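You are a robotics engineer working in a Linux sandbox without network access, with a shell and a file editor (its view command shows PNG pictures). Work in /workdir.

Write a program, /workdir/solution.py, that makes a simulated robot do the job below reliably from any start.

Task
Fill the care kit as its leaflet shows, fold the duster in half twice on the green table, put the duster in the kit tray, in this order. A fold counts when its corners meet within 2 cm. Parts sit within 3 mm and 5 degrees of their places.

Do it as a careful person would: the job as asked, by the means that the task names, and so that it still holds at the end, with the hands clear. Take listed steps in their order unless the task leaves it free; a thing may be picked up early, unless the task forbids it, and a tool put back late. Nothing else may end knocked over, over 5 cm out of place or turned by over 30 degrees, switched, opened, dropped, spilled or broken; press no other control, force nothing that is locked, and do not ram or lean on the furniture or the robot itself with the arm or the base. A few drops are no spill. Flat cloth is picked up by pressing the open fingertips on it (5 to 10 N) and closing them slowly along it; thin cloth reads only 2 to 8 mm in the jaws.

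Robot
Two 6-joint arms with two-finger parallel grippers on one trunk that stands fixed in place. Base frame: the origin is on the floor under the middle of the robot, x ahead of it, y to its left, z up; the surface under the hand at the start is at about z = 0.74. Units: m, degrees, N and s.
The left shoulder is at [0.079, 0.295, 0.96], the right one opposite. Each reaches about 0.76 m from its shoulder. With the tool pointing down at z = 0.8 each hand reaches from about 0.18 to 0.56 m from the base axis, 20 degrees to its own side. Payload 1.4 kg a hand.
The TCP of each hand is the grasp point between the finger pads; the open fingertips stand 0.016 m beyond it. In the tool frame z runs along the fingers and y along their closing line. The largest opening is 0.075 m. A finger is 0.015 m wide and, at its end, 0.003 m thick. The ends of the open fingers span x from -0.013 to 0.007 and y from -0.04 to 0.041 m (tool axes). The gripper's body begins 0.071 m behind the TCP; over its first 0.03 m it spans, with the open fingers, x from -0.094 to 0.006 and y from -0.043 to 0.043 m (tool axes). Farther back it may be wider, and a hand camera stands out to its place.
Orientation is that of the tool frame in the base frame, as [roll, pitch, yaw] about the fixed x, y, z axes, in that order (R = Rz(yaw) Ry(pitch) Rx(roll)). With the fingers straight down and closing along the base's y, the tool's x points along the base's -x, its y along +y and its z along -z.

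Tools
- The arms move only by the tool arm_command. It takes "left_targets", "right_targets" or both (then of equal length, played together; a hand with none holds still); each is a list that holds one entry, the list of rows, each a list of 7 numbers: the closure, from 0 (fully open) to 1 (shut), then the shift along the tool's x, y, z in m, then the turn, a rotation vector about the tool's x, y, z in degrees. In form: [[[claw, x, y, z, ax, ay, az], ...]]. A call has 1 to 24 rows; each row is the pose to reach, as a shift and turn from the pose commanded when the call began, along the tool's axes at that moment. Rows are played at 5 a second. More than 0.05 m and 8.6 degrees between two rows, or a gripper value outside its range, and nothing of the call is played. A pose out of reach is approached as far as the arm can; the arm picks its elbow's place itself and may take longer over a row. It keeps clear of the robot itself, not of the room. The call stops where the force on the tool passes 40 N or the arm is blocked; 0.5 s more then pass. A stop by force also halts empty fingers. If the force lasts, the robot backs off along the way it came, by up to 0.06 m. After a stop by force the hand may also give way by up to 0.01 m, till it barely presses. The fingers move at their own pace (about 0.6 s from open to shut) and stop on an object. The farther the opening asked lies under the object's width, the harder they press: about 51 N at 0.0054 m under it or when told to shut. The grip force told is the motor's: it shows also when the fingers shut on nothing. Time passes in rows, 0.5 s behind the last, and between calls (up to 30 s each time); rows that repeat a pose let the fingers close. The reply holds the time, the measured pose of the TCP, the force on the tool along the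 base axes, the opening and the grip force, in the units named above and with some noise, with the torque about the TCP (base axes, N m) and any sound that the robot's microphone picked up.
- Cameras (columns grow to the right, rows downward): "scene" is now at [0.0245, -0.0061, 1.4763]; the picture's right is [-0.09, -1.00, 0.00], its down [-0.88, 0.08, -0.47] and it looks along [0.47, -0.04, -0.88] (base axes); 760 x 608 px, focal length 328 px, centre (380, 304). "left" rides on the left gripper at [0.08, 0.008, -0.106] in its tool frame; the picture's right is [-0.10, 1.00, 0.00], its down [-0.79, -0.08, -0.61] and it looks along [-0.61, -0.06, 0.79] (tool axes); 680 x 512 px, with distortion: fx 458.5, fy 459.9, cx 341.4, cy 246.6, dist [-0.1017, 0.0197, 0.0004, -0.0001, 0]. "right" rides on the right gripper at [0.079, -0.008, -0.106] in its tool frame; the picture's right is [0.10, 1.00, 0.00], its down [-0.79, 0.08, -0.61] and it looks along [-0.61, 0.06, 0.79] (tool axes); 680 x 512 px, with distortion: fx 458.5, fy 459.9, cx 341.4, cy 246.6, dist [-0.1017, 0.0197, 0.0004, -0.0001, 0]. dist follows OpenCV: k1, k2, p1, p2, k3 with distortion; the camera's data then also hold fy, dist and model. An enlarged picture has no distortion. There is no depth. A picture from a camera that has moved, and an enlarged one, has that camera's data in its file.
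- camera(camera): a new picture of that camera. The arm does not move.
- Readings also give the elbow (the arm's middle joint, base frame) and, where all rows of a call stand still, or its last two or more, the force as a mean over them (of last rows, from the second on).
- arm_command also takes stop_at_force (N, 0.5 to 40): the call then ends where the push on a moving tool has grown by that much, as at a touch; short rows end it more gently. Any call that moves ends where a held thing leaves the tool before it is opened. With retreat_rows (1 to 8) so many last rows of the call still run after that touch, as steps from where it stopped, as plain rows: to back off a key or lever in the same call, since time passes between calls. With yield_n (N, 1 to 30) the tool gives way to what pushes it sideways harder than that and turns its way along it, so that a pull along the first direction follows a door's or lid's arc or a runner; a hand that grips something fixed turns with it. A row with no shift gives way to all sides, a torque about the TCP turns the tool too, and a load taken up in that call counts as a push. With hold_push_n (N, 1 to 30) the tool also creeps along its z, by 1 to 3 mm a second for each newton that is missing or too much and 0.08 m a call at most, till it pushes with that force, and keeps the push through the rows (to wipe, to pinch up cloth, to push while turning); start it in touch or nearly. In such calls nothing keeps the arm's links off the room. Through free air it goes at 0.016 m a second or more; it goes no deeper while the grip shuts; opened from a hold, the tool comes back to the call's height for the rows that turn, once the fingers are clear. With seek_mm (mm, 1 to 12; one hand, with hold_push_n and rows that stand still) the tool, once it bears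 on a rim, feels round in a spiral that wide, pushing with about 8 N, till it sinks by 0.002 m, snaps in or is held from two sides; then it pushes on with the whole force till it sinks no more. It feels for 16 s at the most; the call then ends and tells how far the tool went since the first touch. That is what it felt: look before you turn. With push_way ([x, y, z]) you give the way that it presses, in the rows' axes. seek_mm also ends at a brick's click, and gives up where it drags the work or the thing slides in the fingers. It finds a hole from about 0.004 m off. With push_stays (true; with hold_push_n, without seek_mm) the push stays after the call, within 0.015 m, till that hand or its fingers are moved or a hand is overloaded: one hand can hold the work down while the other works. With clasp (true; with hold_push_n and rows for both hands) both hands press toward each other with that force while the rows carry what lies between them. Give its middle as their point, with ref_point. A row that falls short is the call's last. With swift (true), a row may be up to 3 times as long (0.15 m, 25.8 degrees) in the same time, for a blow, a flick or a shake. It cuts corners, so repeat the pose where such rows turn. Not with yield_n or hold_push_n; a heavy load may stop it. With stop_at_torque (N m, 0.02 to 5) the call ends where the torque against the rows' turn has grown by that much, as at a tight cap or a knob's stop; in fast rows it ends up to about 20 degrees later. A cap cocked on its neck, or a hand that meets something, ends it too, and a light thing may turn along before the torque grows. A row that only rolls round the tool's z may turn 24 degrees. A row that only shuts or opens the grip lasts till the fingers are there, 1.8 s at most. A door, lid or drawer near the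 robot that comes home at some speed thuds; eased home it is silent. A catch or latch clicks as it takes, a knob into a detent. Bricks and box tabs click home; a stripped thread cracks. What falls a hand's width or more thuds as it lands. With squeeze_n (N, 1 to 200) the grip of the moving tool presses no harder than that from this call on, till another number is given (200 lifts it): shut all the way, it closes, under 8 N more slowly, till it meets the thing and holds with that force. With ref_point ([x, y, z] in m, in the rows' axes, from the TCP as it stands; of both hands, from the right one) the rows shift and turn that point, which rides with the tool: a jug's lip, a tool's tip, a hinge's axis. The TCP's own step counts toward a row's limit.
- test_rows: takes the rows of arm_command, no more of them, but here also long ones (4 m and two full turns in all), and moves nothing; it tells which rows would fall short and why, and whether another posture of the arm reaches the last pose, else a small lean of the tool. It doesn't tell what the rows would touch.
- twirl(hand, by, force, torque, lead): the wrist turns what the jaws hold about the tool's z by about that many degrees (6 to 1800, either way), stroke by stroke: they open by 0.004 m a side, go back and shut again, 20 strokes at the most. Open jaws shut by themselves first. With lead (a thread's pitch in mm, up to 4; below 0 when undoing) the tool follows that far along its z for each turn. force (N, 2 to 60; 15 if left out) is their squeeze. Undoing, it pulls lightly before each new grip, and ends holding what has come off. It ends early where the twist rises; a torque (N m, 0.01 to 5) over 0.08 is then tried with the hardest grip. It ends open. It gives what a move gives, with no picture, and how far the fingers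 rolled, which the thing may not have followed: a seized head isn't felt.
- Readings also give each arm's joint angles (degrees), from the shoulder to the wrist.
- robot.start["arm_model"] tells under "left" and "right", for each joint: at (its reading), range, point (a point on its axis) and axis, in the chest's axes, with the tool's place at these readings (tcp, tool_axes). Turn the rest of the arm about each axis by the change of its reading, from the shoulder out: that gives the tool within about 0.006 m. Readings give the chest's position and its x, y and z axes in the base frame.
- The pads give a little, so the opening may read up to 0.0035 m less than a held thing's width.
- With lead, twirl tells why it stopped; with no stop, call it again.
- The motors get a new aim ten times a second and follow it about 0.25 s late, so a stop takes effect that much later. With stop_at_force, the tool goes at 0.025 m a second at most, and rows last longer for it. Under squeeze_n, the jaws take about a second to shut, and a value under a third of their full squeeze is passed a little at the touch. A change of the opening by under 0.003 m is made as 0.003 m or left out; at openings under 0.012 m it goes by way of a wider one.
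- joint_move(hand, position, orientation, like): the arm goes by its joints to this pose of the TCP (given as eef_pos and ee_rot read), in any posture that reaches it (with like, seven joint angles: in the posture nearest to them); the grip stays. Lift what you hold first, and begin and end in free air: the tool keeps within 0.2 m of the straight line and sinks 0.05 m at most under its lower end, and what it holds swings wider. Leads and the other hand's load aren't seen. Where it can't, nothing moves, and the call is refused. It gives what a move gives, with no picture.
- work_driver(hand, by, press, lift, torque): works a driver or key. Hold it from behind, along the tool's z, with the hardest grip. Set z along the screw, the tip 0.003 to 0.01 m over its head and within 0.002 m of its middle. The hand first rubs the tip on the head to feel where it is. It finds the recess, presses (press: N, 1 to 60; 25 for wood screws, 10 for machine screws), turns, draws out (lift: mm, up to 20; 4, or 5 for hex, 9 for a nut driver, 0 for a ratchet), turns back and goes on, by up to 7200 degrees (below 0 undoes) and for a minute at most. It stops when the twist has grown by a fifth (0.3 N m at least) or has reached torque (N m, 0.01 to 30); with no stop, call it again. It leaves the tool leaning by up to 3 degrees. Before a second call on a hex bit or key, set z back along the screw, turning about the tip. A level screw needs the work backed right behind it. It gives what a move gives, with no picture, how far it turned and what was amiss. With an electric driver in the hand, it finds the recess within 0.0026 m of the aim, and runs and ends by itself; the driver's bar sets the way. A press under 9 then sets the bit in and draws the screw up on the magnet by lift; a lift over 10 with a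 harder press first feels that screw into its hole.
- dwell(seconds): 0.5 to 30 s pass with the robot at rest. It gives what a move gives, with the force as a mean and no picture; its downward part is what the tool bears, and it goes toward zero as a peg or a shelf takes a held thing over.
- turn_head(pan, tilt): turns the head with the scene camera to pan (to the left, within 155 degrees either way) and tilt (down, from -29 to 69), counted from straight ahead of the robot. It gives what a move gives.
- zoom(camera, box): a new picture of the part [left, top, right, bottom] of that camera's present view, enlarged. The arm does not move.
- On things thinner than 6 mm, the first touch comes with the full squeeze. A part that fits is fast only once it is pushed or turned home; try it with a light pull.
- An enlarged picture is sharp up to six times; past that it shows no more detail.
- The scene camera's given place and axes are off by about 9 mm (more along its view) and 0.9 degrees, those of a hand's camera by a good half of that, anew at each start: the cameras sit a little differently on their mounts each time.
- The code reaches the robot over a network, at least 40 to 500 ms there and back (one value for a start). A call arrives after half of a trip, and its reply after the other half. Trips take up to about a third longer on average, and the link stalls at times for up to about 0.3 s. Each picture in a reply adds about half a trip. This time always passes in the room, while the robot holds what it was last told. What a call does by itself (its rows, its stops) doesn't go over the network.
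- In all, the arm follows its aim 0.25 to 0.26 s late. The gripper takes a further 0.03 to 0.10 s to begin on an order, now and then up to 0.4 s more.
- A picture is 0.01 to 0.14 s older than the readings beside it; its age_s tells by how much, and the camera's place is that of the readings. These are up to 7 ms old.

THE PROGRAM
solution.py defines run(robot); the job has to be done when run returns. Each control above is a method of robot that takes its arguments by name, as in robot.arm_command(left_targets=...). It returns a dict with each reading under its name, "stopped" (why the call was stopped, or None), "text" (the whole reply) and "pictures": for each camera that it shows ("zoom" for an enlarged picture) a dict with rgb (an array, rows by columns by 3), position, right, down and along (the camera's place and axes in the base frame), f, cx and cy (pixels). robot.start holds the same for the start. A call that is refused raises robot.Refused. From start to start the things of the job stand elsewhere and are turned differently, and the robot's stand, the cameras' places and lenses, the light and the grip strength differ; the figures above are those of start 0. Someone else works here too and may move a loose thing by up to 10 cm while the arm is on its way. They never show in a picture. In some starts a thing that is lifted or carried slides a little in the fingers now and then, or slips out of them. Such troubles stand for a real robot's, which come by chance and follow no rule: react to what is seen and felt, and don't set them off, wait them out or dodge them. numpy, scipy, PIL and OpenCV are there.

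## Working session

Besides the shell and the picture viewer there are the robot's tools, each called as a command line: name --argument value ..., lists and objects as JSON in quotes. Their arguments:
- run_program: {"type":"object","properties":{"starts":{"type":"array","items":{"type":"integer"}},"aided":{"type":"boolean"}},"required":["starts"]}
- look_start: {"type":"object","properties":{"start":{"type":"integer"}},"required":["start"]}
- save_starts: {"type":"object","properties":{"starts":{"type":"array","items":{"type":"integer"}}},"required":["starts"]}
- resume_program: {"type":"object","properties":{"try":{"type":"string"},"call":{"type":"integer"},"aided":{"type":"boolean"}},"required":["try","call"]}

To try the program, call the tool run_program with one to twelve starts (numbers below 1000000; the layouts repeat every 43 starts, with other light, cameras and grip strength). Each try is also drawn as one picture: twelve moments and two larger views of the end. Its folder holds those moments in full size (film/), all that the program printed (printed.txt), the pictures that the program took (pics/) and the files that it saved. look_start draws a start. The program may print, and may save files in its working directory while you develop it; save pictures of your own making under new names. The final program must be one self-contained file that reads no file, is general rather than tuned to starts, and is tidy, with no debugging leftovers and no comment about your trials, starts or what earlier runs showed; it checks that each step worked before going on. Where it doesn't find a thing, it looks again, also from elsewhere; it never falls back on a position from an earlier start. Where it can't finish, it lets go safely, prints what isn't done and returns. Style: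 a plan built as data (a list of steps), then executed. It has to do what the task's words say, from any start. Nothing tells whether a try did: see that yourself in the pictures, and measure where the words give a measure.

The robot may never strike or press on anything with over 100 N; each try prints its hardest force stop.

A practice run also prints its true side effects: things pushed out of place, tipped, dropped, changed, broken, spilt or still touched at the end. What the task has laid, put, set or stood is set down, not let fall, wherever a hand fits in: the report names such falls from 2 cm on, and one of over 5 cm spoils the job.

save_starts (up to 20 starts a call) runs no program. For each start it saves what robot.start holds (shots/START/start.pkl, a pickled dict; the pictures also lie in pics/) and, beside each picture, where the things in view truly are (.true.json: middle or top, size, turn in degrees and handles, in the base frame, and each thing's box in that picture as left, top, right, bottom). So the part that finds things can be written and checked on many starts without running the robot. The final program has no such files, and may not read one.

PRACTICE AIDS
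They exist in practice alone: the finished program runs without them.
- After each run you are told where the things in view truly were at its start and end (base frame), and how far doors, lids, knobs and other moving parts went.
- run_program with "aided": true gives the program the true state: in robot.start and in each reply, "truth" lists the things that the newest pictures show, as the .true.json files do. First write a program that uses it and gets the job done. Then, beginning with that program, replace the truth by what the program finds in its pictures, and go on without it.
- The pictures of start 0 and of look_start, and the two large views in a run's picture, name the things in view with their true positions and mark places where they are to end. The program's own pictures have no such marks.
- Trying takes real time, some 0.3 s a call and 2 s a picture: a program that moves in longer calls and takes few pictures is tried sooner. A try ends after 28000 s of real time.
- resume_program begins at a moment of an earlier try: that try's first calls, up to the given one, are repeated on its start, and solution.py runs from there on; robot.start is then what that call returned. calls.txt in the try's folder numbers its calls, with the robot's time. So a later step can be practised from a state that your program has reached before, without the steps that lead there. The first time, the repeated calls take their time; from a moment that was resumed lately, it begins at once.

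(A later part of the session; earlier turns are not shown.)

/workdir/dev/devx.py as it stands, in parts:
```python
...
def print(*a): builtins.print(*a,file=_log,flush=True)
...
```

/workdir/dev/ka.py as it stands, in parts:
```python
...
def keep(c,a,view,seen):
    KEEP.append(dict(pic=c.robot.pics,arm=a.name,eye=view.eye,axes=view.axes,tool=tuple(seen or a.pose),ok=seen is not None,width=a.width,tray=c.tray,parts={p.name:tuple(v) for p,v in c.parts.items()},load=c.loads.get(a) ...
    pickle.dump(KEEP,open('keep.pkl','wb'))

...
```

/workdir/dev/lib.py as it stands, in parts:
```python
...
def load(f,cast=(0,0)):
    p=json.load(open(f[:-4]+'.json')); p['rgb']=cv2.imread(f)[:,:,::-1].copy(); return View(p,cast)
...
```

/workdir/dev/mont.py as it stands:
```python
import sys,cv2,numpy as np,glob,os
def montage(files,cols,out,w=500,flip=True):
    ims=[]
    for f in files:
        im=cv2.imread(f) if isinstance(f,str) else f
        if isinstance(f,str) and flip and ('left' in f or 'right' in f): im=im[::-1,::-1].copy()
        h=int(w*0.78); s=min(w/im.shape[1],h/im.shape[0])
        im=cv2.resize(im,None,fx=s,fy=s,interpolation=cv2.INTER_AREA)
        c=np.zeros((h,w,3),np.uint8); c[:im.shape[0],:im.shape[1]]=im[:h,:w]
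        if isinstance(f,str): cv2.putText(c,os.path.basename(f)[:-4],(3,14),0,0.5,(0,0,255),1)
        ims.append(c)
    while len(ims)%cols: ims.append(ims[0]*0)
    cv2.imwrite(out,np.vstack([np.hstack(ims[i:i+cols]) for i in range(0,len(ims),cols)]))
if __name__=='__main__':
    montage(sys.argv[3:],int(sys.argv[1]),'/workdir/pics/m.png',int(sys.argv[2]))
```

```bash
cd /workdir && cat src/d_things.py src/d_tray.py
```

```text
# ---------------------------------------------------------------- table and duster

TABLE_SIZE = np.array([0.616, 0.897])
TABLE_TONE = np.array([-0.12, -0.12])
DUSTER_SIDE = 0.323
DUSTER_Z = TABLE_Z + 0.001


def colour_cast(view):
    """The camera's colour cast, judged by the green table top, or None if too little of that shows."""
    pixels = np.stack(np.meshgrid(*(np.arange(0, n, 4) for n in view.size)), -1)
    level, red, blue = view.tones[::4, ::4].transpose(2, 0, 1)
    spot = view.on_plane(pixels, TABLE_Z)
    table = ((np.abs(spot[..., 0] - 0.53) < 0.3) & (np.abs(spot[..., 1]) < 0.55) & (level > 4.2)
             & (np.abs(red + blue + 0.26) < 0.09) & (np.abs(red - blue - 0.03) < 0.25))
    if table.sum() < 300:
        return None
    return np.array([np.median(red[table]), np.median(blue[table])]) - TABLE_TONE


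def greenness(view):
    """About 1 on the green table, lit or in shadow, and 0 on everything else."""
    red, blue = view.tones[..., 1], view.tones[..., 2]
    return np.clip((-red - blue - 0.09) / 0.1, 0, 1) * np.clip((0.22 - red + blue) / 0.1, 0, 1)


def yellowness(view):
    """About 1 on the yellow duster and 0 on the table, the tray and the robot."""
    red, blue = view.tones[..., 1], view.tones[..., 2]
    return np.clip((-blue - 0.27) / 0.14, 0, 1) * np.clip((-red - blue - 0.27) / 0.1, 0, 1)


def table_corners(place):
    signs = np.array([[-1, 1], [-1, -1], [1, -1], [1, 1]])
    corners = np.c_[signs * TABLE_SIZE / 2, np.zeros(4)] @ about_z(np.degrees(place[2])).T
    return corners + (place[0], place[1], TABLE_Z)


def table_edges(place, near_side=True):
    c = table_corners(place)
    return joined([segment(c[i], c[(i + 1) % 4], 80) for i in range(0 if near_side else 1, 4)])


def find_rectangle(view, mask, size, z, turns):
    """Middle and turn of the level rectangle that a mask of the picture fills best, roughly, or None."""
    cell, best = 0.005, (0.25, None)
    inner, outer = (np.round((size + grown) / cell / 2).astype(int) * 2 for grown in (0.0, 0.06))
    band = np.pad(np.pad(np.zeros(inner - 12), 6, constant_values=1), 6, constant_values=-1).astype(np.float32)
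    grid = np.stack(np.meshgrid(np.arange(-0.1, 1.3, cell), np.arange(-0.9, 0.9, cell), [z], indexing="ij"), -1)[:, :, 0]
    for turn in range(-turns, turns + 1, 2):
        spots = grid @ about_z(turn).T
        score = cv2.matchTemplate(sample(mask, view.project(spots))[..., 0], band, cv2.TM_CCORR) / (band > 0).sum()
        if score.max() > best[0]:
            row, column = np.array(np.unravel_index(score.argmax(), score.shape)) + outer // 2
            best = score.max(), np.r_[spots[row, column, :2], np.radians(turn)]
    return best[1]


def fit_table(wide, close, place):
    """Lays the table's rim on its pictures. Returns the table's place and the scene camera's mounting error.

    The robot's stand may hide the near side, so that side counts only at the end, and only where it agrees.
    """
    mean = np.r_[np.zeros(6), place]
    sigma = np.r_[0.005, 0.005, 0.009, [0.009] * 3, 0.1, 0.1, 0.1]
    x, green = mean, {id(view): greenness(view) for view in [wide] + close}
    for views, reach, near_side in (([wide], 9, False), ([wide], 4, False), (close, 6, False), (close, 3, False),
                                    (close, 5, True), (close, 3, True)):
        points, tangents = table_edges(x[6:], near_side)
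        seen = []
        for view in views:
            edges = find_edges(view.nudged(x), points, tangents, reach, green[id(view)] * 100)
            sides = edges.pixels[:, None] + edges.normals[:, None] * np.array([-7, -4, 4, 7])[:, None]
            across = sample(green[id(view)], sides)[..., 0] if len(sides) else np.zeros((0, 4))
            clean = (across[:, :2].min(1) > 0.7) & (across[:, 2:].max(1) < 0.4)
            seen.append((view, Edges(*(part[clean] for part in edges))))

        def residuals(x):
            points = table_edges(x[6:], near_side)[0]
            return np.concatenate([misfit(view.nudged(x), points, edges) for view, edges in seen])

        x = solve(residuals, x, mean, sigma, reach / 3)[0]
    return x[6:], x[:6], int((np.abs(residuals(x)) < 1).sum())


def duster_rim(view, z=DUSTER_Z):
    """The duster's outline on the table, anticlockwise with a point every 4 mm, or None."""
    mask = cv2.morphologyEx((yellowness(view) > 0.5).astype(np.uint8), cv2.MORPH_OPEN, np.ones((3, 3)))
    pixels = border(mask)
    if len(pixels) < 100:
        return None
    points = ndimage.gaussian_filter1d(view.on_plane(pixels, z), 2, axis=0, mode="wrap")
    way = np.r_[0, np.cumsum(norm(np.diff(points, axis=0)))]
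    points = np.stack([np.interp(np.arange(0, way[-1], 0.004), way, c) for c in points.T], 1)
    tangents = unit(np.roll(points, -1, 0) - np.roll(points, 1, 0))
    edges = find_edges(view, points, tangents, 3)
    points[edges.index] = view.on_plane(edges.pixels, z)
    return points, tangents


def duster_corners(rim):
    """The four corners on an outline: near left, near right, far right, far left."""
    points = rim[0]
    turn = (cv2.minAreaRect((points[:, :2] * 1000).astype(np.float32))[2] + 45) % 90 - 45
    corners = []
    for way in (135, 225, 315, 45):
        tip = (points @ about_z(turn + way)[:, 0]).argmax()
        sides = [points[(tip + sign * np.arange(2, 7)) % len(points), :2] for sign in (-1, 1)]
        normals = np.array([np.linalg.svd(side - side.mean(0))[2][1] for side in sides])
        offsets = [normal @ (side.mean(0) - points[tip, :2]) for normal, side in zip(normals, sides)]
        step = np.linalg.lstsq(normals, offsets, rcond=0.3)[0]
        corners.append(points[tip] + np.r_[step, 0.0] * (norm(step) < 0.006))
    return np.array(corners)


def fingertip_pixels(view, expected):
    """Where the two dark fingertips end in a picture that has the duster behind them, or None."""
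    level, tips = view.smooth.max(2), []
    for column, row in expected.astype(int):
        left, top = max(column - 110, 0), max(row - 110, 0)
        window = level[top:row + 130, left:column + 110]
        dark, light = np.percentile(window, 3), np.median(window[:40])
        rows, columns = np.nonzero(largest_patch(window < (2 * dark + light) / 3))
        if light < 1.7 * dark or len(rows) < 500 or rows.min() < 5:
            return None
        tips.append([left + columns[rows <= rows.min() + 4].mean(), top + rows.min() - 1.0])
    return np.array(tips)


def contrast(view):
    """The picture as colour more than brightness, so that shadows count for little."""
    return view.tones * np.float32([25, 150, 150])


def fit_edges(view, prior, edges, free):
    """The nudge that lays known edges on a picture and its covariance, or None if too few of them match."""
    colours, x = contrast(view), np.zeros(6)
    wander = view.focal[0] * np.sqrt(np.trace(prior[3:, 3:]) + np.trace(prior[:3, :3]) / 0.3 ** 2)
    x[3:5] = best_shift(view, *edges, np.clip(3 * wander, 30, 90), colours, free)[::-1] * (1, -1) / view.focal
    for reach in [r for r in (20, 13) if r < 2 * wander] + [9, 6, 4, 3]:
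        found = find_edges(view.nudged(x), *edges, reach, colours if reach > 4 else None, free)
        x, spread = solve(lambda x: misfit(view.nudged(x), edges[0], found), x, np.zeros(6), prior, reach / 3)
    matching = (np.abs(misfit(view.nudged(x), edges[0], found)) < 1.4).sum()
    print('   match', matching, len(found.index)) #D
    if matching < max(18, (0.6 if matching > 40 else 0.75) * len(found.index)):
        return None
    return x, np.linalg.inv((np.linalg.inv(spread) + 7 * np.linalg.inv(prior)) / 8)

# ---------------------------------------------------------------- the tray and the parts

TRAY_SIZE = np.array([0.316, 0.236])
TRAY_FLOOR, BLOCK_TOP, WALL_TOP = 0.745, 0.757, 0.766
BLOCK_FRONT, HOLES_X, WALL, HOLE_DEPTH = 0.07, 0.114, 0.006, BLOCK_TOP - TRAY_FLOOR

# drums: radius, bottom and top of the cylinders that make a part; rings: radius and height of the lines round it;
# hole: its y in the tray and its radius; tips: heights for the fingertips; redness: log red to green of its top.
Part = namedtuple("Part", "name drums rings hole tips redness")
TIN = Part("polish tin", ((0.0276, 0.0, 0.0205), (0.028, 0.0205, 0.0282)), ((0.0276, 0.002), (0.028, 0.0205)),
           (0.0812, 0.0292), (0.014,), (-9, 9))
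BOTTLE = Part("oil bottle", ((0.017, 0.0, 0.05), (0.011, 0.0636, 0.078)), ((0.017, 0.0), (0.017, 0.0125), (0.017, 0.0425)),
              (0.0217, 0.0188), (0.032, 0.024), (-9, 0.25))
BRUSH = Part("buffing brush", ((0.02, 0.0, 0.02), (0.0185, 0.0216, 0.038)), ((0.02, 0.0), (0.0177, 0.0216)),
             (-0.0299, 0.0217), (0.012,), (-9, 0.3))
DARK_STICK = Part("dark filler stick", ((0.0095, 0.0, 0.05),), ((0.0095, 0.0), (0.0095, 0.0145), (0.0095, 0.0285)),
                  (-0.0696, 0.0112), (0.028, 0.037), (0.28, 9))
LIGHT_STICK = DARK_STICK._replace(name="light filler stick", hole=(-0.0994, 0.0112), redness=(-0.15, 0.28))
PARTS = TIN, BOTTLE, BRUSH, DARK_STICK, LIGHT_STICK
UPRIGHT, ON_ITS_SIDE = np.eye(3), turned([0.0, np.pi / 2, 0.0])


def standing(at):
    return Pose(np.asarray(at, float), UPRIGHT)


def stands(pose):
    return pose.axes[2, 2] > 0.7


def level_pose(place):
    return Pose(at_height(place, 0.0), about_z(np.degrees(place[2])))


def hole_floor(tray, part):
    return level_pose(tray).outward([HOLES_X, part.hole[0], TRAY_FLOOR])


def tray_edges(tray):
    """The edges of the tray that show from above: the block's top with its holes, and the walls' tops."""
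    x, y = TRAY_SIZE / 2
    edges = [arc(np.array([HOLES_X, part.hole[0], BLOCK_TOP]), part.hole[1], 14 + int(part.hole[1] * 1000)) for part in PARTS]
    edges += [segment((front, -y + WALL, BLOCK_TOP), (front, y - WALL, BLOCK_TOP), 30) for front in (x, BLOCK_FRONT)]
    edges += [segment((-x + WALL, -y + WALL, WALL_TOP), (-x + WALL, y - WALL, WALL_TOP), 20)]
    for side in (-1, 1):
        edges += [segment((BLOCK_FRONT + 0.01, side * y, BLOCK_TOP), (x, side * y, BLOCK_TOP), 12),
                  segment((-x + WALL, side * (y - WALL), WALL_TOP), (BLOCK_FRONT, side * (y - WALL), WALL_TOP), 20)]
    points, tangents = joined(edges)
    return level_pose(tray).outward(points), tangents @ level_pose(tray).axes.T


def fit_tray(view, tray, free):
    """The tray's place, fitted from a rough one, or None if it is not there."""
    points, tangents = tray_edges(tray)
    middle = points.mean(0)
    shift = best_shift(view, points, tangents, 25 * view.pixels_per_mm(middle), view.smooth, free)
    tray = tray + flat(view.on_plane(view.project(middle) + shift, middle[2]) - middle)
    tray, share = fit_model(view, tray_edges, tray, [0.02, 0.02, 0.1], (9, 6, 4, 3, 2), free)
    return tray if share > 0.6 else None


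def part_points(part, pose):
    return pose.outward(np.vstack([arc(UP * z, radius, 16)[0] for radius, low, high in part.drums
                                   for z in np.linspace(low, high, 4)]))


def sunk(part):
    """What shows of a part that sits in its hole."""
    return part._replace(drums=tuple((radius, max(low, HOLE_DEPTH), high) for radius, low, high in part.drums),
                         rings=tuple(ring for ring in part.rings if ring[1] > HOLE_DEPTH))


def outline(part, pose, eye):
    """The edges of a part as an eye sees them: its sides, the near half of its rings, and its top."""
    local = pose.inward(eye)
    toward = np.arctan2(local[1], local[0])
    half = np.arccos(min(part.drums[0][0] / max(norm(local[:2]), 1e-6), 0.9))
    edges = [arc(UP * z, radius, 7 + int(radius * 500), toward - 0.85 * half, toward + 0.85 * half) for radius, z in part.rings]
    for radius, low, high in part.drums:
        for angle in (toward - half, toward + half):
            side = radius * np.array([np.cos(angle), np.sin(angle), 0.0])
            edges.append(segment(side + UP * low, side + UP * high, 2 + int((high - low) * 300)))
    span = np.pi if local[2] > high else half
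    points, tangents = joined(edges + [arc(UP * high, radius, 12 + int(radius * 800), toward - span, toward + span)])
    return pose.outward(points), tangents @ pose.axes.T


def find_part(view, part, spots, free, attitudes=(UPRIGHT,)):
    """The pose of a part that has one of the attitudes and its foot on or near one of the spots, or None."""
    green, best = greenness(view), (0.3, None)
    for axes in attitudes:
        tops = view.project(spots + axes[:, 2] * (part.drums[-1][2] - 0.003))[:, None]
        redness = sample(view.tones, tops)[:, 0, 1]
        likely = spots[view.shows(tops[:, 0], -15) & (sample(green, tops)[:, 0, 0] < 0.8)
                       & (redness > part.redness[0]) & (redness < part.redness[1])]
        tiles = np.unique(likely // (0.05, 0.05, 0.003), axis=0, return_inverse=True)[1].ravel()
        for tile in set(tiles):
            group = likely[tiles == tile]
            middle = group.mean(0)
            points, tangents = outline(part, Pose(middle, axes), view.eye)
            step = max(1.5, 1.3 * view.pixels_per_mm(middle))
            pixels, normals = view.project(points + (group - middle)[:, None]), view.normals(points, tangents)[1]
            worth = edge_worth(view, view.smooth, pixels, normals, step, free).mean(1)
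            if worth.max() > best[0]:
                best = worth.max(), Pose(group[worth.argmax()], axes)
    if best[1] is None:
        return None

    def moved(x):
        return best[1].turned_about(best[1].outward(UP * 0.025), turned(UP * x[2])).shifted(flat(x))

    x, share = fit_model(view, lambda x: outline(part, moved(x), view.eye), np.zeros(3), [0.01, 0.01, 0.1],
                         (2 + 2 * view.pixels_per_mm(best[1].at), 3, 2), free)
    print('   find', part.name, mm(moved(x).at), round(share, 2), round(best[0], 2)) #D
    return moved(x) if share > (0.5 if len(attitudes) == 1 else 0.57) else None


def spots_round(middle, half_x, half_y, pitch=0.002):
    return middle + np.stack(np.meshgrid(np.arange(-half_x, half_x, pitch), np.arange(-half_y, half_y, pitch), [0.0]), -1).reshape(-1, 3)


def leaflet_end(view, table):
    """How far to the left the leaflet stands."""
    spots = at_height(table, TABLE_Z) + np.c_[np.full(150, 0.14), np.linspace(-0.15, 0.3, 150), np.zeros(150)]
    green = sample(greenness(view), view.project(spots)[:, None])[:, 0, 0] > 0.5
    return spots[(ndimage.minimum_filter1d(green, 3)).argmax() if green.any() else -1, 1]


def gap_to_drum(points, radius, top):
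    aside, above = norm(points[:, :2]) - radius, points[:, 2] - top
    return np.where((aside > 0) & (above > 0), np.hypot(aside, above), np.maximum(aside, above))


def gap_to_box(points, low, high):
    outside = np.maximum(np.asarray(low) - points, points - high)
    return norm(np.maximum(outside, 0)) + np.minimum(outside.max(1), 0)
```

```bash
cd /workdir && sed -n '/STEP seat the buffing/,$p' runs/110_start44/log.txt | cut -c1-150 | sed -n '70,125p'; echo =====; awk '/^#2[7-8][0-9] /{p=1} /^#283 /{p=0} p' runs/110_start59/replies.txt | cut -c1-260 | head -60
```

```text
  rough [0.0, 0.0, 0.0] 0.0 0.32
  hold [0.1, 0.2, -0.0] [0.1 0.2] 0.65
  foot ('err', [1.7, 0.0, -0.1], 1)
   match 60 60
   learn right [0.2, 0.1, -0.1] [0.2, 0.2, -0.1]
  rough [0.0, 0.0, 0.0] 0.0 0.33
  hold [-0.1, -0.3, 0.2] [-0.   0.3] 0.67
  foot ('err', [1.4, 0.1, -0.6], 1)
  over [-0.1, -0.3, 3.6]
  over [-0.1, -0.3, 3.6]
  over [-0.1, -0.3, 3.6]
  down [-0.5, 0.6, -1.0] [4.7 0.  3.3] stopped in row 5 (right hand): the force on the tool changed by as much as was asked; the commanded pose now li
  seek [0.8, -1.7, -12.9] [0.6 1.2 2.2] stopped in row 3 (right hand): it sank and bears again, or is held from two sides; the commanded pose is now t
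   match 46 46
   learn right [0.2, 0.3, 0.4] [0.2, 0.3, 0.2]
  rough [0.0, 0.0, -1.0] -4.0 0.24
  hold [-0.2, 0.0, -1.1] [ 0.1 -3.7] 0.76
  foot ('err', [3.4, -3.6, -1.0], 1)
   sits dark filler stick False
   find light filler stick [314.9, 280.8, 740.0] 0.87 0.56
   match 181 192
   learn left [0.8, 0.2, 0.3] [0.3, 0.2, 0.2]
   match 120 125
   learn left [0.3, 0.2, -0.1] [0.2, 0.1, -0.0]
   match 289 322
   learn left [0.1, -0.1, 0.6] [0.1, 0.1, 0.6]
   match 291 313
   learn right [0.5, -0.2, -0.2] [0.2, -0.4, 0.0]
Trouble on the way to seat the dark filler stick: the dark filler stick was not found on the table.
   sits dark filler stick False
   find light filler stick [314.9, 280.9, 740.0] 0.87 0.56
   match 189 190
   learn left [-0.3, 0.0, -0.1] [-0.1, -0.1, -0.1]
   match 120 122
   learn left [0.2, 0.1, -0.3] [0.1, 0.1, -0.2]
   match 305 338
   learn left [-0.2, -0.6, 0.4] [-0.1, -0.1, 0.5]
   match 282 313
   learn right [-0.3, -0.1, -0.2] [-0.1, -0.2, -0.0]
Trouble on the way to seat the dark filler stick: the dark filler stick was not found on the table.
   sits dark filler stick False
   find light filler stick [314.9, 280.8, 740.0] 0.87 0.56
   match 194 197
   learn left [-0.0, 0.3, -0.2] [-0.0, 0.2, -0.2]
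   match 121 124
   learn left [0.2, -0.1, -0.4] [0.1, -0.2, -0.3]
   match 300 338
   learn left [0.2, -0.0, 0.5] [0.1, 0.1, 0.5]
   match 280 308
   learn right [0.0, 0.1, -0.0] [0.0, 0.0, -0.0]
Trouble on the way to seat the dark filler stick: the dark filler stick was not found on the table.
   sits dark filler stick False
   find light filler stick [314.9, 280.8, 740.0] 0.87 0.55
   match 187 197
   learn left [-0.2, 0.1, -0.3] [-0.1, 0.1, -0.3]
   match 121 125
=====
#270 arm_command {'left_targets': 10, 'swift': True}
t: 349.9
left_eef_pos: [0.1894, 0.3988, 0.9177]
left_ee_rot: [176.2, 8.4, -151.0]
left_ft_force: [1.0, 0.6, 0.5]
left_moment: [0.01, 0.02, -0.01]
left_gripper_width: 0.0746
left_grasp_force: 0.1
left_joint angles: [-33.0, -22.1, 0.0, 135.7, 57.7, 93.3, -3.9]
left_elbow: [-0.006, 0.257, 1.2051]
left hand out of reach, approached as far as the arm can: row 8 (row 8: the arm would meet the robot's body; short by 0.034 m and 10.0 degrees)
right_eef_pos: [0.1268, -0.5701, 0.9879]
right_ee_rot: [-178.6, 2.7, 105.1]
right_ft_force: [1.0, 0.4, 0.2]
right_moment: [-0.01, 0.04, -0.02]
right_gripper_width: 0.0538
right_grasp_force: 0.0
right_joint angles: [-75.2, 8.4, 0.0, 93.4, 75.5, 91.4, -0.3]
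right_elbow: [0.0749, -0.3569, 1.2211]
left joints allow a turn about the tool's z of: [110.0, -120.0]
chest position: [0.0002, 0.0001, 0.96]
chest axes: [[1.0, 0.0, 0.0], [0.0, 1.0, 0.0], [0.0, 0.0, 1.0]]
head pan, tilt: [-0.1, 53.9]
#271 dwell {'seconds': 0.5}
t: 351.0
left_eef_pos: [0.1893, 0.3987, 0.9176]
left_ee_rot: [176.2, 8.4, -151.0]
left_ft_force: [1.3, 0.9, 0.9]
left_mean force: [1.12, 0.7, 0.87]
left_moment: [0.02, 0.03, -0.04]
left_gripper_width: 0.0746
left_grasp_force: 0.0
left_joint angles: [-33.0, -22.1, 0.0, 135.7, 57.7, 93.3, -3.9]
left_elbow: [-0.006, 0.257, 1.2051]
right_eef_pos: [0.1268, -0.5701, 0.9879]
right_ee_rot: [-178.6, 2.7, 105.1]
right_ft_force: [-0.8, 0.6, -0.4]
right_mean force: [-0.22, 0.8, -0.45]
right_moment: [-0.03, 0.01, 0.0]
right_gripper_width: 0.0538
right_grasp_force: 0.1
right_joint angles: [-75.2, 8.4, 0.0, 93.4, 75.5, 91.4, -0.3]
right_elbow: [0.0749, -0.3569, 1.2211]
chest position: [0.0002, 0.0001, 0.96]
chest axes: [[1.0, 0.0, 0.0], [0.0, 1.0, 0.0], [0.0, 0.0, 1.0]]
head pan, tilt: [-0.1, 53.9]
#272 camera {'camera': 'left'}
#273 arm_command {'left_targets': 6}
t: 352.8
left_eef_pos: [0.2208, 0.3759, 0.8985]
left_ee_rot: [176.0, 10.7, -161.5]
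left_ft_force: [-0.5, -0.9, 2.2]
left_moment: [-0.06, 0.03, -0.04]
left_gripper_width: 0.0746
left_grasp_force: 0.0
left_joint angles: [-21.3, -19.5, 0.0, 138.5, 50.1, 93.5, -2.8]
left_elbow: [-0.0029, 0.275, 1.2091]
left hand out of reach, approached as far as the arm can: row 3 (row 3: the arm would meet the robot's body; short by 0.005 m and 0.0 degrees)
right_eef_pos: [0.1269, -0.5701, 0.9879]
right_ee_rot: [-178.6, 2.7, 105.1]
```

```bash
cd /workdir && for d in runs/110_start*; do echo "== $d"; awk '/grasp right/{g=$0; sub(/.*grasp right /,"",g); sub(/Grasp/,"",g); f=""} /confirm/{c=$0; sub(/.*err., /,"",c); sub(/\], .*/,"]",c)} /gripped/{f=""} /  foot/{x=$0; sub(/.*err., /,"",x); sub(/\], .*/,"]",x); f=f" "x} /^  down/{d=$0; sub(/\] .*/,"]",d); print substr(g,1,52) " C" c " F" f d; f=""; g="   "; c=""}' $d/log.txt | sed 's/, /,/g; s/turn=//; s/lean=//; s/tips=//; s/filler //'; done
```

```text
== runs/110_start44
polish tin (0,21,0.014) 11.8 C[0.3,1.0,0.0] F [1.8,1.1,1.0] [0.9,1.3,1.6] [-0.6,0.1,2.9]  down [-0.6,-0.3,-2.4]
    C F [-0.7,0.8,2.3] [-0.1,-0.1,2.3]  down [-0.4,0.0,-10.2]
oil bottle (0,21,0.032) 11.8 C[0.8,0.9,0.0] F [2.5,2.1,-1.1] [1.9,2.3,-0.8] [1.8,2.2,-1.1]  down [-0.4,0.4,-11.2]
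buffing brush (0,36,0.012) 11.5 C[1.0,1.4,0.0] F [2.0,3.4,-0.3] [1.3,3.3,-0.2] [2.1,3.3,0.2]  down [0.4,-0.5,-8.7]
dark stick (0,30,0.037) 11.3 C[0.3,1.3,0.0] F [2.3,0.7,0.0] [2.0,-0.2,0.0] [1.7,-0.2,-0.3]  down [-0.8,0.2,-0.3]
    C F [2.2,-0.2,-0.8] [1.4,-0.2,-0.8]  down [-0.2,-0.6,-1.2]
    C F [1.7,0.0,-0.1] [1.4,0.1,-0.6]  down [-0.5,0.6,-1.0]
== runs/110_start48
polish tin (0,15,0.014) 11.9 C[0.9,2.1,1.0] F [0.7,1.1,1.2] [0.0,0.6,2.1] [0.0,0.5,1.7]  down [-0.1,-0.2,-0.3]
    C F [-0.6,0.6,1.9] [-0.1,0.9,2.4]  down [-1.5,-0.7,-6.5]
oil bottle (0,15,0.032) 11.9 C[0.5,1.8,0.0] F [2.1,1.9,-2.2] [1.9,1.7,-1.6] [1.6,2.1,-1.7]  down [0.6,0.6,-11.2]
buffing brush (0,33,0.012) 11.5 C[0.7,1.3,0.0] F [1.0,3.3,-0.3] [1.5,4.3,-0.5] [1.0,4.0,-0.5]  down [0.7,0.5,-9.5]
dark stick (0,21,0.037) 11.5 C[0.3,1.5,0.0] F [0.9,0.3,-1.4] [1.3,-0.7,-0.4] [1.5,0.3,-0.0]  down [-0.7,-1.0,-11.0]
light stick (0,27,0.037) 11. C[-0.2,0.1,0.0] F [0.4,1.3,0.0] [-0.4,1.1,0.4] [0.2,1.7,1.3]  down [-1.3,0.4,-11.2]
== runs/110_start54
polish tin (0,18,0.014) 11.8 C[2.5,0.3,0.0] F [1.6,1.4,0.9] [0.9,1.0,1.9] [0.2,0.7,1.6]  down [0.5,0.3,-10.1]
oil bottle (0,21,0.032) 11.8 C[1.9,1.0,0.0] F [1.4,1.1,-0.5] [1.4,1.0,-0.7] [1.4,1.3,-0.2]  down [0.2,-0.9,-11.7]
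buffing brush (0,33,0.012) 11.5 C[1.5,1.4,0.0] F [1.7,3.8,-0.9] [1.5,4.4,-0.8] [1.7,4.2,0.1]  down [-1.4,0.5,-0.5]
    C F [2.0,4.3,-0.2] [1.8,3.7,-0.6]  down [-1.8,0.9,-1.4]
    C F [1.6,4.2,-0.2] [1.9,3.5,-0.3]  down [-0.5,0.2,-8.5]
dark stick (0,27,0.037) 11.4 C[0.8,1.5,0.0] F [2.5,-0.4,-0.6] [2.0,-0.7,-1.0] [2.0,-2.0,-0.3]  down [1.1,-0.5,0.2]
    C F [2.5,-0.9,-0.2] [0.8,0.4,-0.4]  down [-1.3,0.4,-1.6]
    C F [0.9,0.9,0.4] [0.9,1.1,-0.5]  down [-1.8,0.2,-2.0]
light stick (0,33,0.037) 11. C[-0.6,-0.6,0.0] F [0.4,2.1,2.4] [-0.3,3.0,2.7] [0.0,1.5,1.2]  down [-5.1,-1.0,0.6]
    C F [0.3,2.2,0.6] [0.0,4.3,2.2]  down [-4.6,0.7,1.0]
    C F [-0.8,5.3,2.1] [-0.2,5.1,1.6]  down [-4.1,1.1,2.4]
    C F [0.2,4.3,1.9] [-0.1,4.3,1.8] [-0.0,5.5,1.4]  down [1.6,-1.3,2.1]
light stick (0,33,0.037) 11. C[0.8,1.0,-1.0] F [1.1,0.7,0.6] [0.7,0.8,1.1] [0.3,1.6,1.2]  down [-0.5,-0.9,-11.3]
== runs/110_start59
polish tin (0,9,0.014) 12.0 C[-0.0,0.0,0.0] F [8.1,3.3,-10.5] [11.3,4.2,1.7] [-2.7,0.9,-11.1]  down [-21.4,-6.6,5.8]
    C F [11.0,2.4,-11.3] [11.2,2.9,-11.2]  down [4.9,0.4,-2.4]
    C F [9.9,2.1,-12.2] [10.7,2.9,-11.4]  down [-5.2,-4.2,-5.4]
oil bottle (0,12,0.032) 12.0 C[-1.1,0.1,0.0] F [0.4,1.6,-2.3] [0.4,1.9,-2.5] [-0.0,2.2,-2.4]  down [0.0,0.2,-11.8]
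buffing brush (0,9,0.012) 12.0 C[-0.2,0.5,0.0] F [0.2,-0.6,-1.6] [-0.4,-0.4,-0.5] [-0.2,-0.6,-1.0]  down [0.7,0.1,-11.4]
== runs/110_start70
polish tin (0,18,0.014) 11.8 C[0.8,1.2,0.0] F [1.2,1.5,1.0] [0.3,0.6,2.5] [0.7,0.8,1.6]  down [-1.6,0.1,-10.2]
oil bottle (0,21,0.032) 11.8 C[1.3,1.1,0.0] F [2.8,0.2,-0.8] [1.4,1.0,-0.7] [1.9,0.9,-1.1]  down [0.5,-0.2,-7.4]
buffing brush (0,39,0.012) 11.4 C[1.0,1.5,0.0] F [2.5,4.8,-0.3] [1.2,4.2,0.0] [1.7,3.7,0.2]  down [-0.7,-0.1,-0.1]
    C F [1.6,3.5,0.5] [1.3,3.4,-0.0]  down [0.0,0.2,-2.0]
    C F [1.3,3.3,1.5] [1.2,3.3,0.2]  down [0.6,-0.3,1.5]
dark stick (0,30,0.037) 11.3 C[0.2,1.0,0.0] F [1.8,-0.0,-0.9] [1.1,0.2,-0.6] [2.3,-0.4,-0.8]  down [-1.4,-0.1,-0.5]
    C F [2.2,-0.9,-0.6] [1.9,-1.7,-0.5]  down [-1.1,0.1,-1.5]
    C F [1.7,-0.9,-1.1] [1.5,-1.5,-0.3]  down [-0.6,0.6,-1.6]
    C F [4.3,-4.7,-0.4] [1.7,-2.6,-0.0] [0.3,0.3,0.1]  down [2.7,-3.2,-2.1]
dark stick (0,30,0.037) 11.3 C[1.6,1.4,-1.0] F [2.3,0.7,-0.5] [1.8,0.1,-0.8] [1.7,-0.1,-1.0]  down [0.8,0.2,-1.0]
    C F [1.4,-0.5,-0.4] [1.9,-1.3,-1.1]  down [-0.8,-0.2,-1.7]
    C F [1.8,-0.7,-1.0] [2.0,-0.0,-0.5]  down [-0.8,-0.2,-0.5]
light stick (0,33,0.037) 11. C[0.4,0.6,0.0] F [0.6,1.4,0.7] [0.6,0.7,0.1] [0.5,0.9,-0.2]  down [-0.1,-0.2,-9.5]
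== runs/110_start85
polish tin (0,39,0.014) 11.4 C[0.8,0.4,0.0] F [0.8,0.8,1.2] [0.6,0.5,2.0] [-0.4,0.7,2.0]  down [-0.0,0.2,-10.0]
oil bottle (0,36,0.032) 11.5 C[1.5,0.7,0.0] F [0.9,1.7,0.4] [0.7,0.9,-0.2] [0.6,1.7,0.0]  down [-0.7,0.1,-11.9]
buffing brush (0,42,0.012) 11.4 C[1.5,0.8,0.0] F [2.2,2.9,0.3] [0.8,2.3,0.4] [0.9,3.4,-0.3]  down [2.1,1.1,-10.4]
dark stick (0,45,0.037) 11.0 C[-1.4,-1.3,0.0] F [1.8,-0.6,-0.4] [1.1,0.3,-0.6] [1.5,0.3,-0.1]  down [-0.7,-0.5,-9.6]
light stick (0,54,0.028) 11. C[0.5,1.0,0.0] F [2.0,3.7,-0.1] [-0.1,2.4,0.1] [-0.5,0.4,-0.0]  down [0.1,0.5,-2.4]
    C F [-11.9,4.6,-1.1] [-3.0,2.6,0.4]  down [-2.3,1.1,2.5]
    C F [-0.7,2.1,0.8] [2.1,2.8,-1.1]  down [2.1,1.6,-1.9]
```

```bash
cd /workdir && ls runs/110_start44/pics | tail -3; cat runs/110_start44/tags.txt | tr '\n' ' '; python3 - <<'E'
import pickle
K=pickle.load(open('runs/110_start44/keep.pkl','rb'))
print([(k['pic'],k['arm'][0],bool(k['load'])) for k in K if k['arm']=='right'][-30:])
E
cat dev/pick.py; cat dev/ka.py | grep -n "KEEP.append"
```

```text
572_left.png
576_right.json
576_right.png
step 5 step 15 step 25 tin 56 bottle 71 brush 86 stick 188 [(52, 'r', True), (53, 'r', True), (54, 'r', True), (65, 'r', False), (66, 'r', False), (67, 'r', True), (68, 'r', True), (69, 'r', True), (80, 'r', False), (81, 'r', False), (82, 'r', True), (83, 'r', True), (84, 'r', True), (95, 'r', False), (96, 'r', False), (97, 'r', True), (98, 'r', True), (99, 'r', True), (100, 'r', True), (101, 'r', True), (102, 'r', True), (103, 'r', True), (104, 'r', True), (116, 'r', False), (128, 'r', False), (140, 'r', False), (152, 'r', False), (164, 'r', False), (176, 'r', False), (188, 'r', False)]
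import sys,re,os
# pick.py RUN "starts" tags...  -> montage of the head zooms logged with these tags (+N: Nth picture after)
run,starts=sys.argv[1],sys.argv[2].split(); out=[]
for s in starts:
    d=f'/workdir/runs/{run}_start{s}'; idx=dict(l.split()[:2] for l in open(d+'/tags.txt')) if os.path.exists(d+'/tags.txt') else {}
    P=sorted(f for f in os.listdir(d+'/pics') if f.endswith('.png'))
    for t in sys.argv[4:]:
        m=re.match(r'(.*?)([+-]\d+)?$',t); n=idx.get(m[1])
        if n is None: out.append(f'{d}/pics/000_scene.png'); continue
        k=int(n)+2; out.append(f'{d}/pics/'+P[min(len(P)-1,k+int(m[2] or 0))])
os.system(f'python3 /workdir/dev/mont.py {len(sys.argv)-4} {sys.argv[3]} '+' '.join(out))
35:    KEEP.append(dict(pic=c.robot.pics,arm=a.name,eye=view.eye,axes=view.axes,tool=tuple(seen or a.pose),ok=seen is not None,width=a.width,tray=c.tray,parts={p.name:tuple(v) for p,v in c.parts.items()},load=c.loads.get(a) and (c.loads[a].part.name,tuple(c.loads[a].held))))
```

```bash
cd /workdir && grep -l "keep.pkl" dev/*.py; cat dev/ov.py 2>/dev/null; cat src/b_geom.py src/c_view.py
```

```text
dev/ka.py
dev/t50.py
dev/t51.py
# ---------------------------------------------------------------- geometry

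UP = np.array([0.0, 0.0, 1.0])
TABLE_Z = 0.74


def unit(v):
    v = np.asarray(v, float)
    return v / np.maximum(np.linalg.norm(v, axis=-1, keepdims=True), 1e-12)


def norm(v):
    return np.linalg.norm(v, axis=-1)


def at_height(p, z):
    return np.array([p[0], p[1], z])


def flat(v):
    return at_height(v, 0.0)


def bearing(v):
    return np.degrees(np.arctan2(v[1], v[0]))


def turned(rotvec):
    return cv2.Rodrigues(np.asarray(rotvec, float))[0]


def about_z(degrees):
    return turned(UP * np.radians(degrees))


def rotvec_of(matrix):
    return Rotation.from_matrix(matrix).as_rotvec()


def segment(a, b, n):
    """Points along a straight edge, with their tangents."""
    a, b = np.asarray(a, float), np.asarray(b, float)
    return a + (b - a) * (np.arange(n)[:, None] + 0.5) / n, np.tile(unit(b - a), (n, 1))


def arc(centre, radius, n, start=0.0, end=2 * np.pi, axes=np.eye(3)):
    """Points along a circular edge, with their tangents."""
    a = (start + (np.arange(n) + 0.5) / n * (end - start))[:, None]
    return (centre + radius * (np.cos(a) * axes[0] + np.sin(a) * axes[1]),
            np.cos(a) * axes[1] - np.sin(a) * axes[0])


def joined(edges):
    return np.vstack([e[0] for e in edges]), np.vstack([e[1] for e in edges])


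def slopes(function, x, steps):
    """How a function changes along each of the steps, as columns."""
    value = function(x)
    return np.stack([(function(x + step * 1e-3) - value) / 1e-3 for step in steps], 1)


def solve(residuals, x, mean, spread, scale, rounds=4):
    """Robust Gauss-Newton fit of x under a Gaussian prior, given as deviations or as a covariance.

    Returns x and its covariance.
    """
    root = np.diag(spread) if np.ndim(spread) == 1 else np.linalg.cholesky(spread)
    x, firmness = np.array(x, float), np.eye(len(x))
    for _ in range(rounds):
        r = residuals(x)
        if not len(r):
            break
        jacobian = slopes(residuals, x, root.T)
        weighted = jacobian.T / (scale ** 2 + r ** 2)
        firmness = weighted @ jacobian + np.eye(len(x))
        x -= root @ np.linalg.solve(firmness, weighted @ r + np.linalg.solve(root, x - mean))
    return x, root @ np.linalg.solve(firmness, root.T)


class Pose(namedtuple("Pose", "at axes")):
    """A place and an attitude; the columns of `axes` are the frame's x, y and z."""

    def shifted(self, by):
        return Pose(self.at + by, self.axes)

    def raised_to(self, z):
        return Pose(at_height(self.at, max(z, self.at[2])), self.axes)

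    def outward(self, points):
        return self.at + np.asarray(points) @ self.axes.T

    def inward(self, points):
        return (np.asarray(points) - self.at) @ self.axes

    def own(self, other):
        """Another pose, told in this one's frame."""
        return Pose(self.inward(other.at), self.axes.T @ other.axes)

    def carrying(self, other):
        """A pose that is told in this one's frame, in the base frame."""
        return Pose(self.outward(other.at), self.axes @ other.axes)

    def turned_about(self, point, turn):
        return Pose(point + turn @ (self.at - point), turn @ self.axes)

    def toward(self, other, share):
        return Pose(self.at + (other.at - self.at) * share,
                    self.axes @ turned(rotvec_of(self.axes.T @ other.axes) * share))

    def gap(self, other):
        """The shift and the rotation vector that lead to the other pose, in this one's axes."""
        return np.r_[self.inward(other.at), rotvec_of(self.axes.T @ other.axes)]


def attitude(heading, lean):
    """The tool pointing down, its tip leaning toward the heading, its closing line level."""
    return about_z(heading) @ turned([0.0, np.radians(180 - lean), 0.0])


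def placing(tool_point, at, axes):
    """The pose that brings a point of the tool to a place."""
    return Pose(at - axes @ tool_point, axes)

# ---------------------------------------------------------------- pictures

class View:
    """A picture and its camera. The columns of `axes` are right, down and along.

    `tones` holds log brightness and the log ratios of red and of blue to green, less the colour cast.
    """

    def __init__(self, picture, cast=None):
        cast = (0.0, 0.0) if cast is None else cast
        self.rgb = np.asarray(picture["rgb"], np.float32)
        self.eye = np.array(picture["position"], float)
        self.axes = Rotation.from_matrix(np.array([picture[k] for k in ("right", "down", "along")]).T).as_matrix()
        self.focal = np.array([picture["f"], picture.get("fy", picture["f"])])
        self.centre = np.array([picture["cx"], picture["cy"]]) - 0.5
        self.lens = np.array(picture.get("dist", (0.0, 0.0)), float)[:2]
        self.size = np.array(self.rgb.shape[1::-1])
        self.smooth = cv2.GaussianBlur(self.rgb, (0, 0), 0.9)
        red, green, blue = np.log(cv2.GaussianBlur(self.rgb, (0, 0), 1.2) + 8).transpose(2, 0, 1)
        self.tones = np.dstack([green, red - green - cast[0], blue - green - cast[1]]).astype(np.float32)

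    def placed(self, eye, axes):
        view = object.__new__(View)
        view.__dict__.update(self.__dict__, eye=eye, axes=axes)
        return view

    def nudged(self, x):
        """The same picture, its camera shifted and turned along its own axes."""
        return self.placed(self.eye + self.axes @ x[:3], self.axes @ turned(x[3:6]))

    def bend(self, n):
        r2 = np.minimum((n * n).sum(-1, keepdims=True), 2.0)
        return 1 + self.lens[0] * r2 + self.lens[1] * r2 * r2

    def project(self, points):
        v = (np.asarray(points) - self.eye) @ self.axes
        n = v[..., :2] / np.maximum(v[..., 2:], 1e-3)
        return n * self.bend(n) * self.focal + self.centre

    def ray(self, pixels):
        n = seen = (np.asarray(pixels, float) - self.centre) / self.focal
        for _ in range(6):
            n = seen / self.bend(n)
        return np.concatenate([n, np.ones_like(n[..., :1])], -1) @ self.axes.T

    def on_plane(self, pixels, z):
        ray = self.ray(pixels)
        return self.eye + ray * (z - self.eye[2]) / np.minimum(ray[..., 2:], -1e-3)

    def shows(self, pixels, margin=2):
        return ((pixels >= margin) & (pixels < self.size - 1 - margin)).all(-1)

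    def pixels_per_mm(self, point):
        return self.focal[0] * 1e-3 / ((point - self.eye) @ self.axes[:, 2])

    def normals(self, points, tangents):
        """Where edge points appear, and the direction across the edge there."""
        pixels = self.project(points)
        along = unit(self.project(points + tangents * 1e-4) - pixels)
        return pixels, np.stack([-along[:, 1], along[:, 0]], 1)


def sample(image, pixels):
    """The image's values at a two-dimensional array of pixels."""
    pixels = np.clip(pixels, -1, 4000).astype(np.float32)
    parts = [cv2.remap(image, pixels[i:i + 30000], None, cv2.INTER_LINEAR, borderMode=cv2.BORDER_REPLICATE)
             for i in range(0, len(pixels), 30000)]
    return np.concatenate(parts).reshape(*pixels.shape[:2], -1)


def largest_patch(mask):
    count, labels, sizes, _ = cv2.connectedComponentsWithStats(mask.astype(np.uint8))
    return labels == 1 + sizes[1:, cv2.CC_STAT_AREA].argmax() if count > 1 else np.zeros(mask.shape, bool)


def border(mask):
    """The pixels round a mask's largest patch, in order."""
    contours = cv2.findContours(mask.astype(np.uint8), cv2.RETR_EXTERNAL, cv2.CHAIN_APPROX_NONE)[0]
    return max(contours, key=cv2.contourArea)[:, 0].astype(float) if contours else np.zeros((0, 2))


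Edges = namedtuple("Edges", "index pixels normals")


def find_edges(view, points, tangents, reach, image=None, free=None):
    """For each point of a model edge, the strongest edge in the picture within `reach` pixels across it."""
    image = view.smooth if image is None else image
    pixels, normals = view.normals(points, tangents)
    offsets = np.arange(-reach - 0.5, reach + 0.6, 0.5)
    profile = sample(image, pixels[:, None] + normals[:, None] * offsets[:, None])
    slope = norm(profile[:, 2:] - profile[:, :-2])
    peak = np.clip(slope.argmax(1), 1, slope.shape[1] - 2)
    before, top, after = (slope[np.arange(len(peak)), peak + k] for k in (-1, 0, 1))
    offset = offsets[peak + 1] + 0.25 * (before - after) / np.minimum(before - 2 * top + after, -1e-6)
    good = (top >= before) & (top >= after) & (top > 1.5) & view.shows(pixels, reach + 1)
    if free is not None:
        good &= sample(free, pixels[:, None])[:, 0, 0] > 0.5
    return Edges(np.flatnonzero(good), (pixels + normals * offset[:, None])[good], normals[good])


def misfit(view, points, edges):
    """How many pixels the model's points lie off the edges found for them."""
    return ((view.project(points[edges.index]) - edges.pixels) * edges.normals).sum(1)


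def edge_worth(view, image, pixels, normals, step, free=None):
    """Near 1 where the image has an edge across the normal, else near 0 or below."""
    along = normals[..., ::-1] * (1, -1)
    across, along = (norm(sample(image, pixels + way * step) - sample(image, pixels - way * step)) for way in (normals, along))
    worth = (across - along) / (across + along + 12) * view.shows(pixels)
    return worth if free is None else worth * sample(free, pixels)[..., 0]


def best_shift(view, points, tangents, reach, image, free=None):
    """The shift in pixels that lays a model's edges best on the picture's."""
    pixels, normals = view.normals(points, tangents)
    step = max(1.5, reach / 25)
    steps = np.arange(-reach, reach + 0.1, step)
    shifts = np.stack(np.meshgrid(steps, steps), -1).reshape(-1, 1, 2)
    worth = edge_worth(view, cv2.GaussianBlur(image, (0, 0), step / 1.5), pixels + shifts, normals, step, free)
    return shifts[worth.sum(1).argmax(), 0]


def masked(view, free, points, margin):
    """The mask without the pixels that a convex thing covers."""
    hull, free = cv2.convexHull(np.round(np.clip(view.project(points), -9000, 9000)).astype(np.int32)), free.copy()
    cv2.fillConvexPoly(free, hull, 0.0)
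    cv2.polylines(free, [hull], True, 0.0, 1 + int(2 * margin))
    return free


def fit_model(view, model, x, spread, reaches, free=None):
    """Lays the edges that `model` gives for x on the picture. Returns x and the share of the visible ones that match."""
    mean = np.array(x, float)
    for reach in reaches:
        found = find_edges(view, *model(x), reach, free=free)
        x = solve(lambda x: misfit(view, model(x)[0], found), x, mean, spread, reach / 3)[0]
    points = model(x)[0]
    pixels = view.project(points)
    visible = view.shows(pixels, 4) * (1 if free is None else sample(free, pixels[:, None])[:, 0, 0])
    near = max(1.2, 0.6 * view.pixels_per_mm(points.mean(0)))
    return x, (np.abs(misfit(view, points, found)) < near).sum() / max(visible.sum(), 0.35 * len(points))
```

```bash
cd /workdir && cat dev/t51.py | cut -c1-250; cat src/a_head.py; ls dev/*.py | tr '\n' ' '
```

```text
exec(open('/workdir/dev/rep.py').read())
# label rings of the sticks: edge strength along the axis in pictures of held sticks
zs=np.arange(0.002,0.05,0.0005)
for name in ('dark filler stick','light filler stick'):
    acc=[]
    for s in (0,8,11,14,30,33):
        K=pickle.load(open(rundir(s,'062')+'keep.pkl','rb')); F=files(s,'062')
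        for k in K:
            if k['ok'] and k['load'] and k['load'][0]==name:
                v=load(F[k['pic']-1]).placed(k['eye'],k['axes']); P=Pose(*k['tool']).carrying(Pose(*k['load'][1]))
                l=P.inward(v.eye); t=np.arctan2(l[1],l[0])
                pts=np.array([P.outward(arc(UP*z,.0095,9,t-.6,t+.6)[0]) for z in zs])
                acc.append(np.median(sample(v.tones,v.project(pts)),1)[:,2])
    a=np.array(acc); d=np.diff(np.median(a,0)); print(name,len(acc),zs[d.argmax()]+.00025,zs[d.argmin()]+.00025, np.median(a,0)[::4].round(2))
"""Fill the care kit as its leaflet shows, fold the duster twice and lay it in the kit tray."""
import re
from collections import namedtuple
from contextlib import suppress
from functools import partial
from types import SimpleNamespace

import cv2
import numpy as np
from scipy import ndimage, stats
from scipy.spatial.transform import Rotation

dev/base.py dev/cb.py dev/cc.py dev/cd.py dev/ce.py dev/cf.py dev/cg.py dev/devx.py dev/e1.py dev/e2.py dev/e3.py dev/e4.py dev/e5.py dev/endp.py dev/ka.py dev/kb.py dev/kin0.py dev/lib.py dev/mont.py dev/nip.py dev/pick.py dev/rep.py dev/t1.py dev/t10.py dev/t11.py dev/t12.py dev/t13.py dev/t14.py dev/t15.py dev/t16.py dev/t2.py dev/t20.py dev/t21.py dev/t22.py dev/t23.py dev/t24.py dev/t25.py dev/t3.py dev/t30.py dev/t31.py dev/t32.py dev/t33.py dev/t4.py dev/t40.py dev/t41.py dev/t42.py dev/t43.py dev/t44.py dev/t45.py dev/t46.py dev/t47.py dev/t5.py dev/t50.py dev/t51.py dev/t6.py dev/t60.py dev/t61.py dev/t7.py dev/t8.py dev/t9.py dev/tilt.py dev/vis.py dev/wa.py dev/wc.py dev/x1.py dev/x10.py dev/x11.py dev/x12.py dev/x13.py dev/x14.py dev/x15.py dev/x16.py dev/x17.py dev/x18.py dev/x19.py dev/x2.py dev/x20.py dev/x21.py dev/x22.py dev/x23.py dev/x3.py dev/x4.py dev/x5.py dev/x6.py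 dev/x7.py dev/x8.py dev/x9.py dev/xc.py dev/xd.py dev/xe.py dev/xf.py dev/xg.py dev/xh.py dev/xi.py dev/xj.py dev/xk.py dev/xl.py dev/y1.py dev/ya.py dev/yb.py dev/yc.py dev/yd.py dev/ye.py dev/yf.py dev/yg.py dev/yh.py dev/yi.py dev/yj.py dev/yk.py dev/yl.py dev/ym.py dev/yn.py dev/yo.py dev/yp.py dev/yq.py dev/yr.py dev/ys.py dev/za.py dev/zb.py dev/zc.py dev/zz.py 
```

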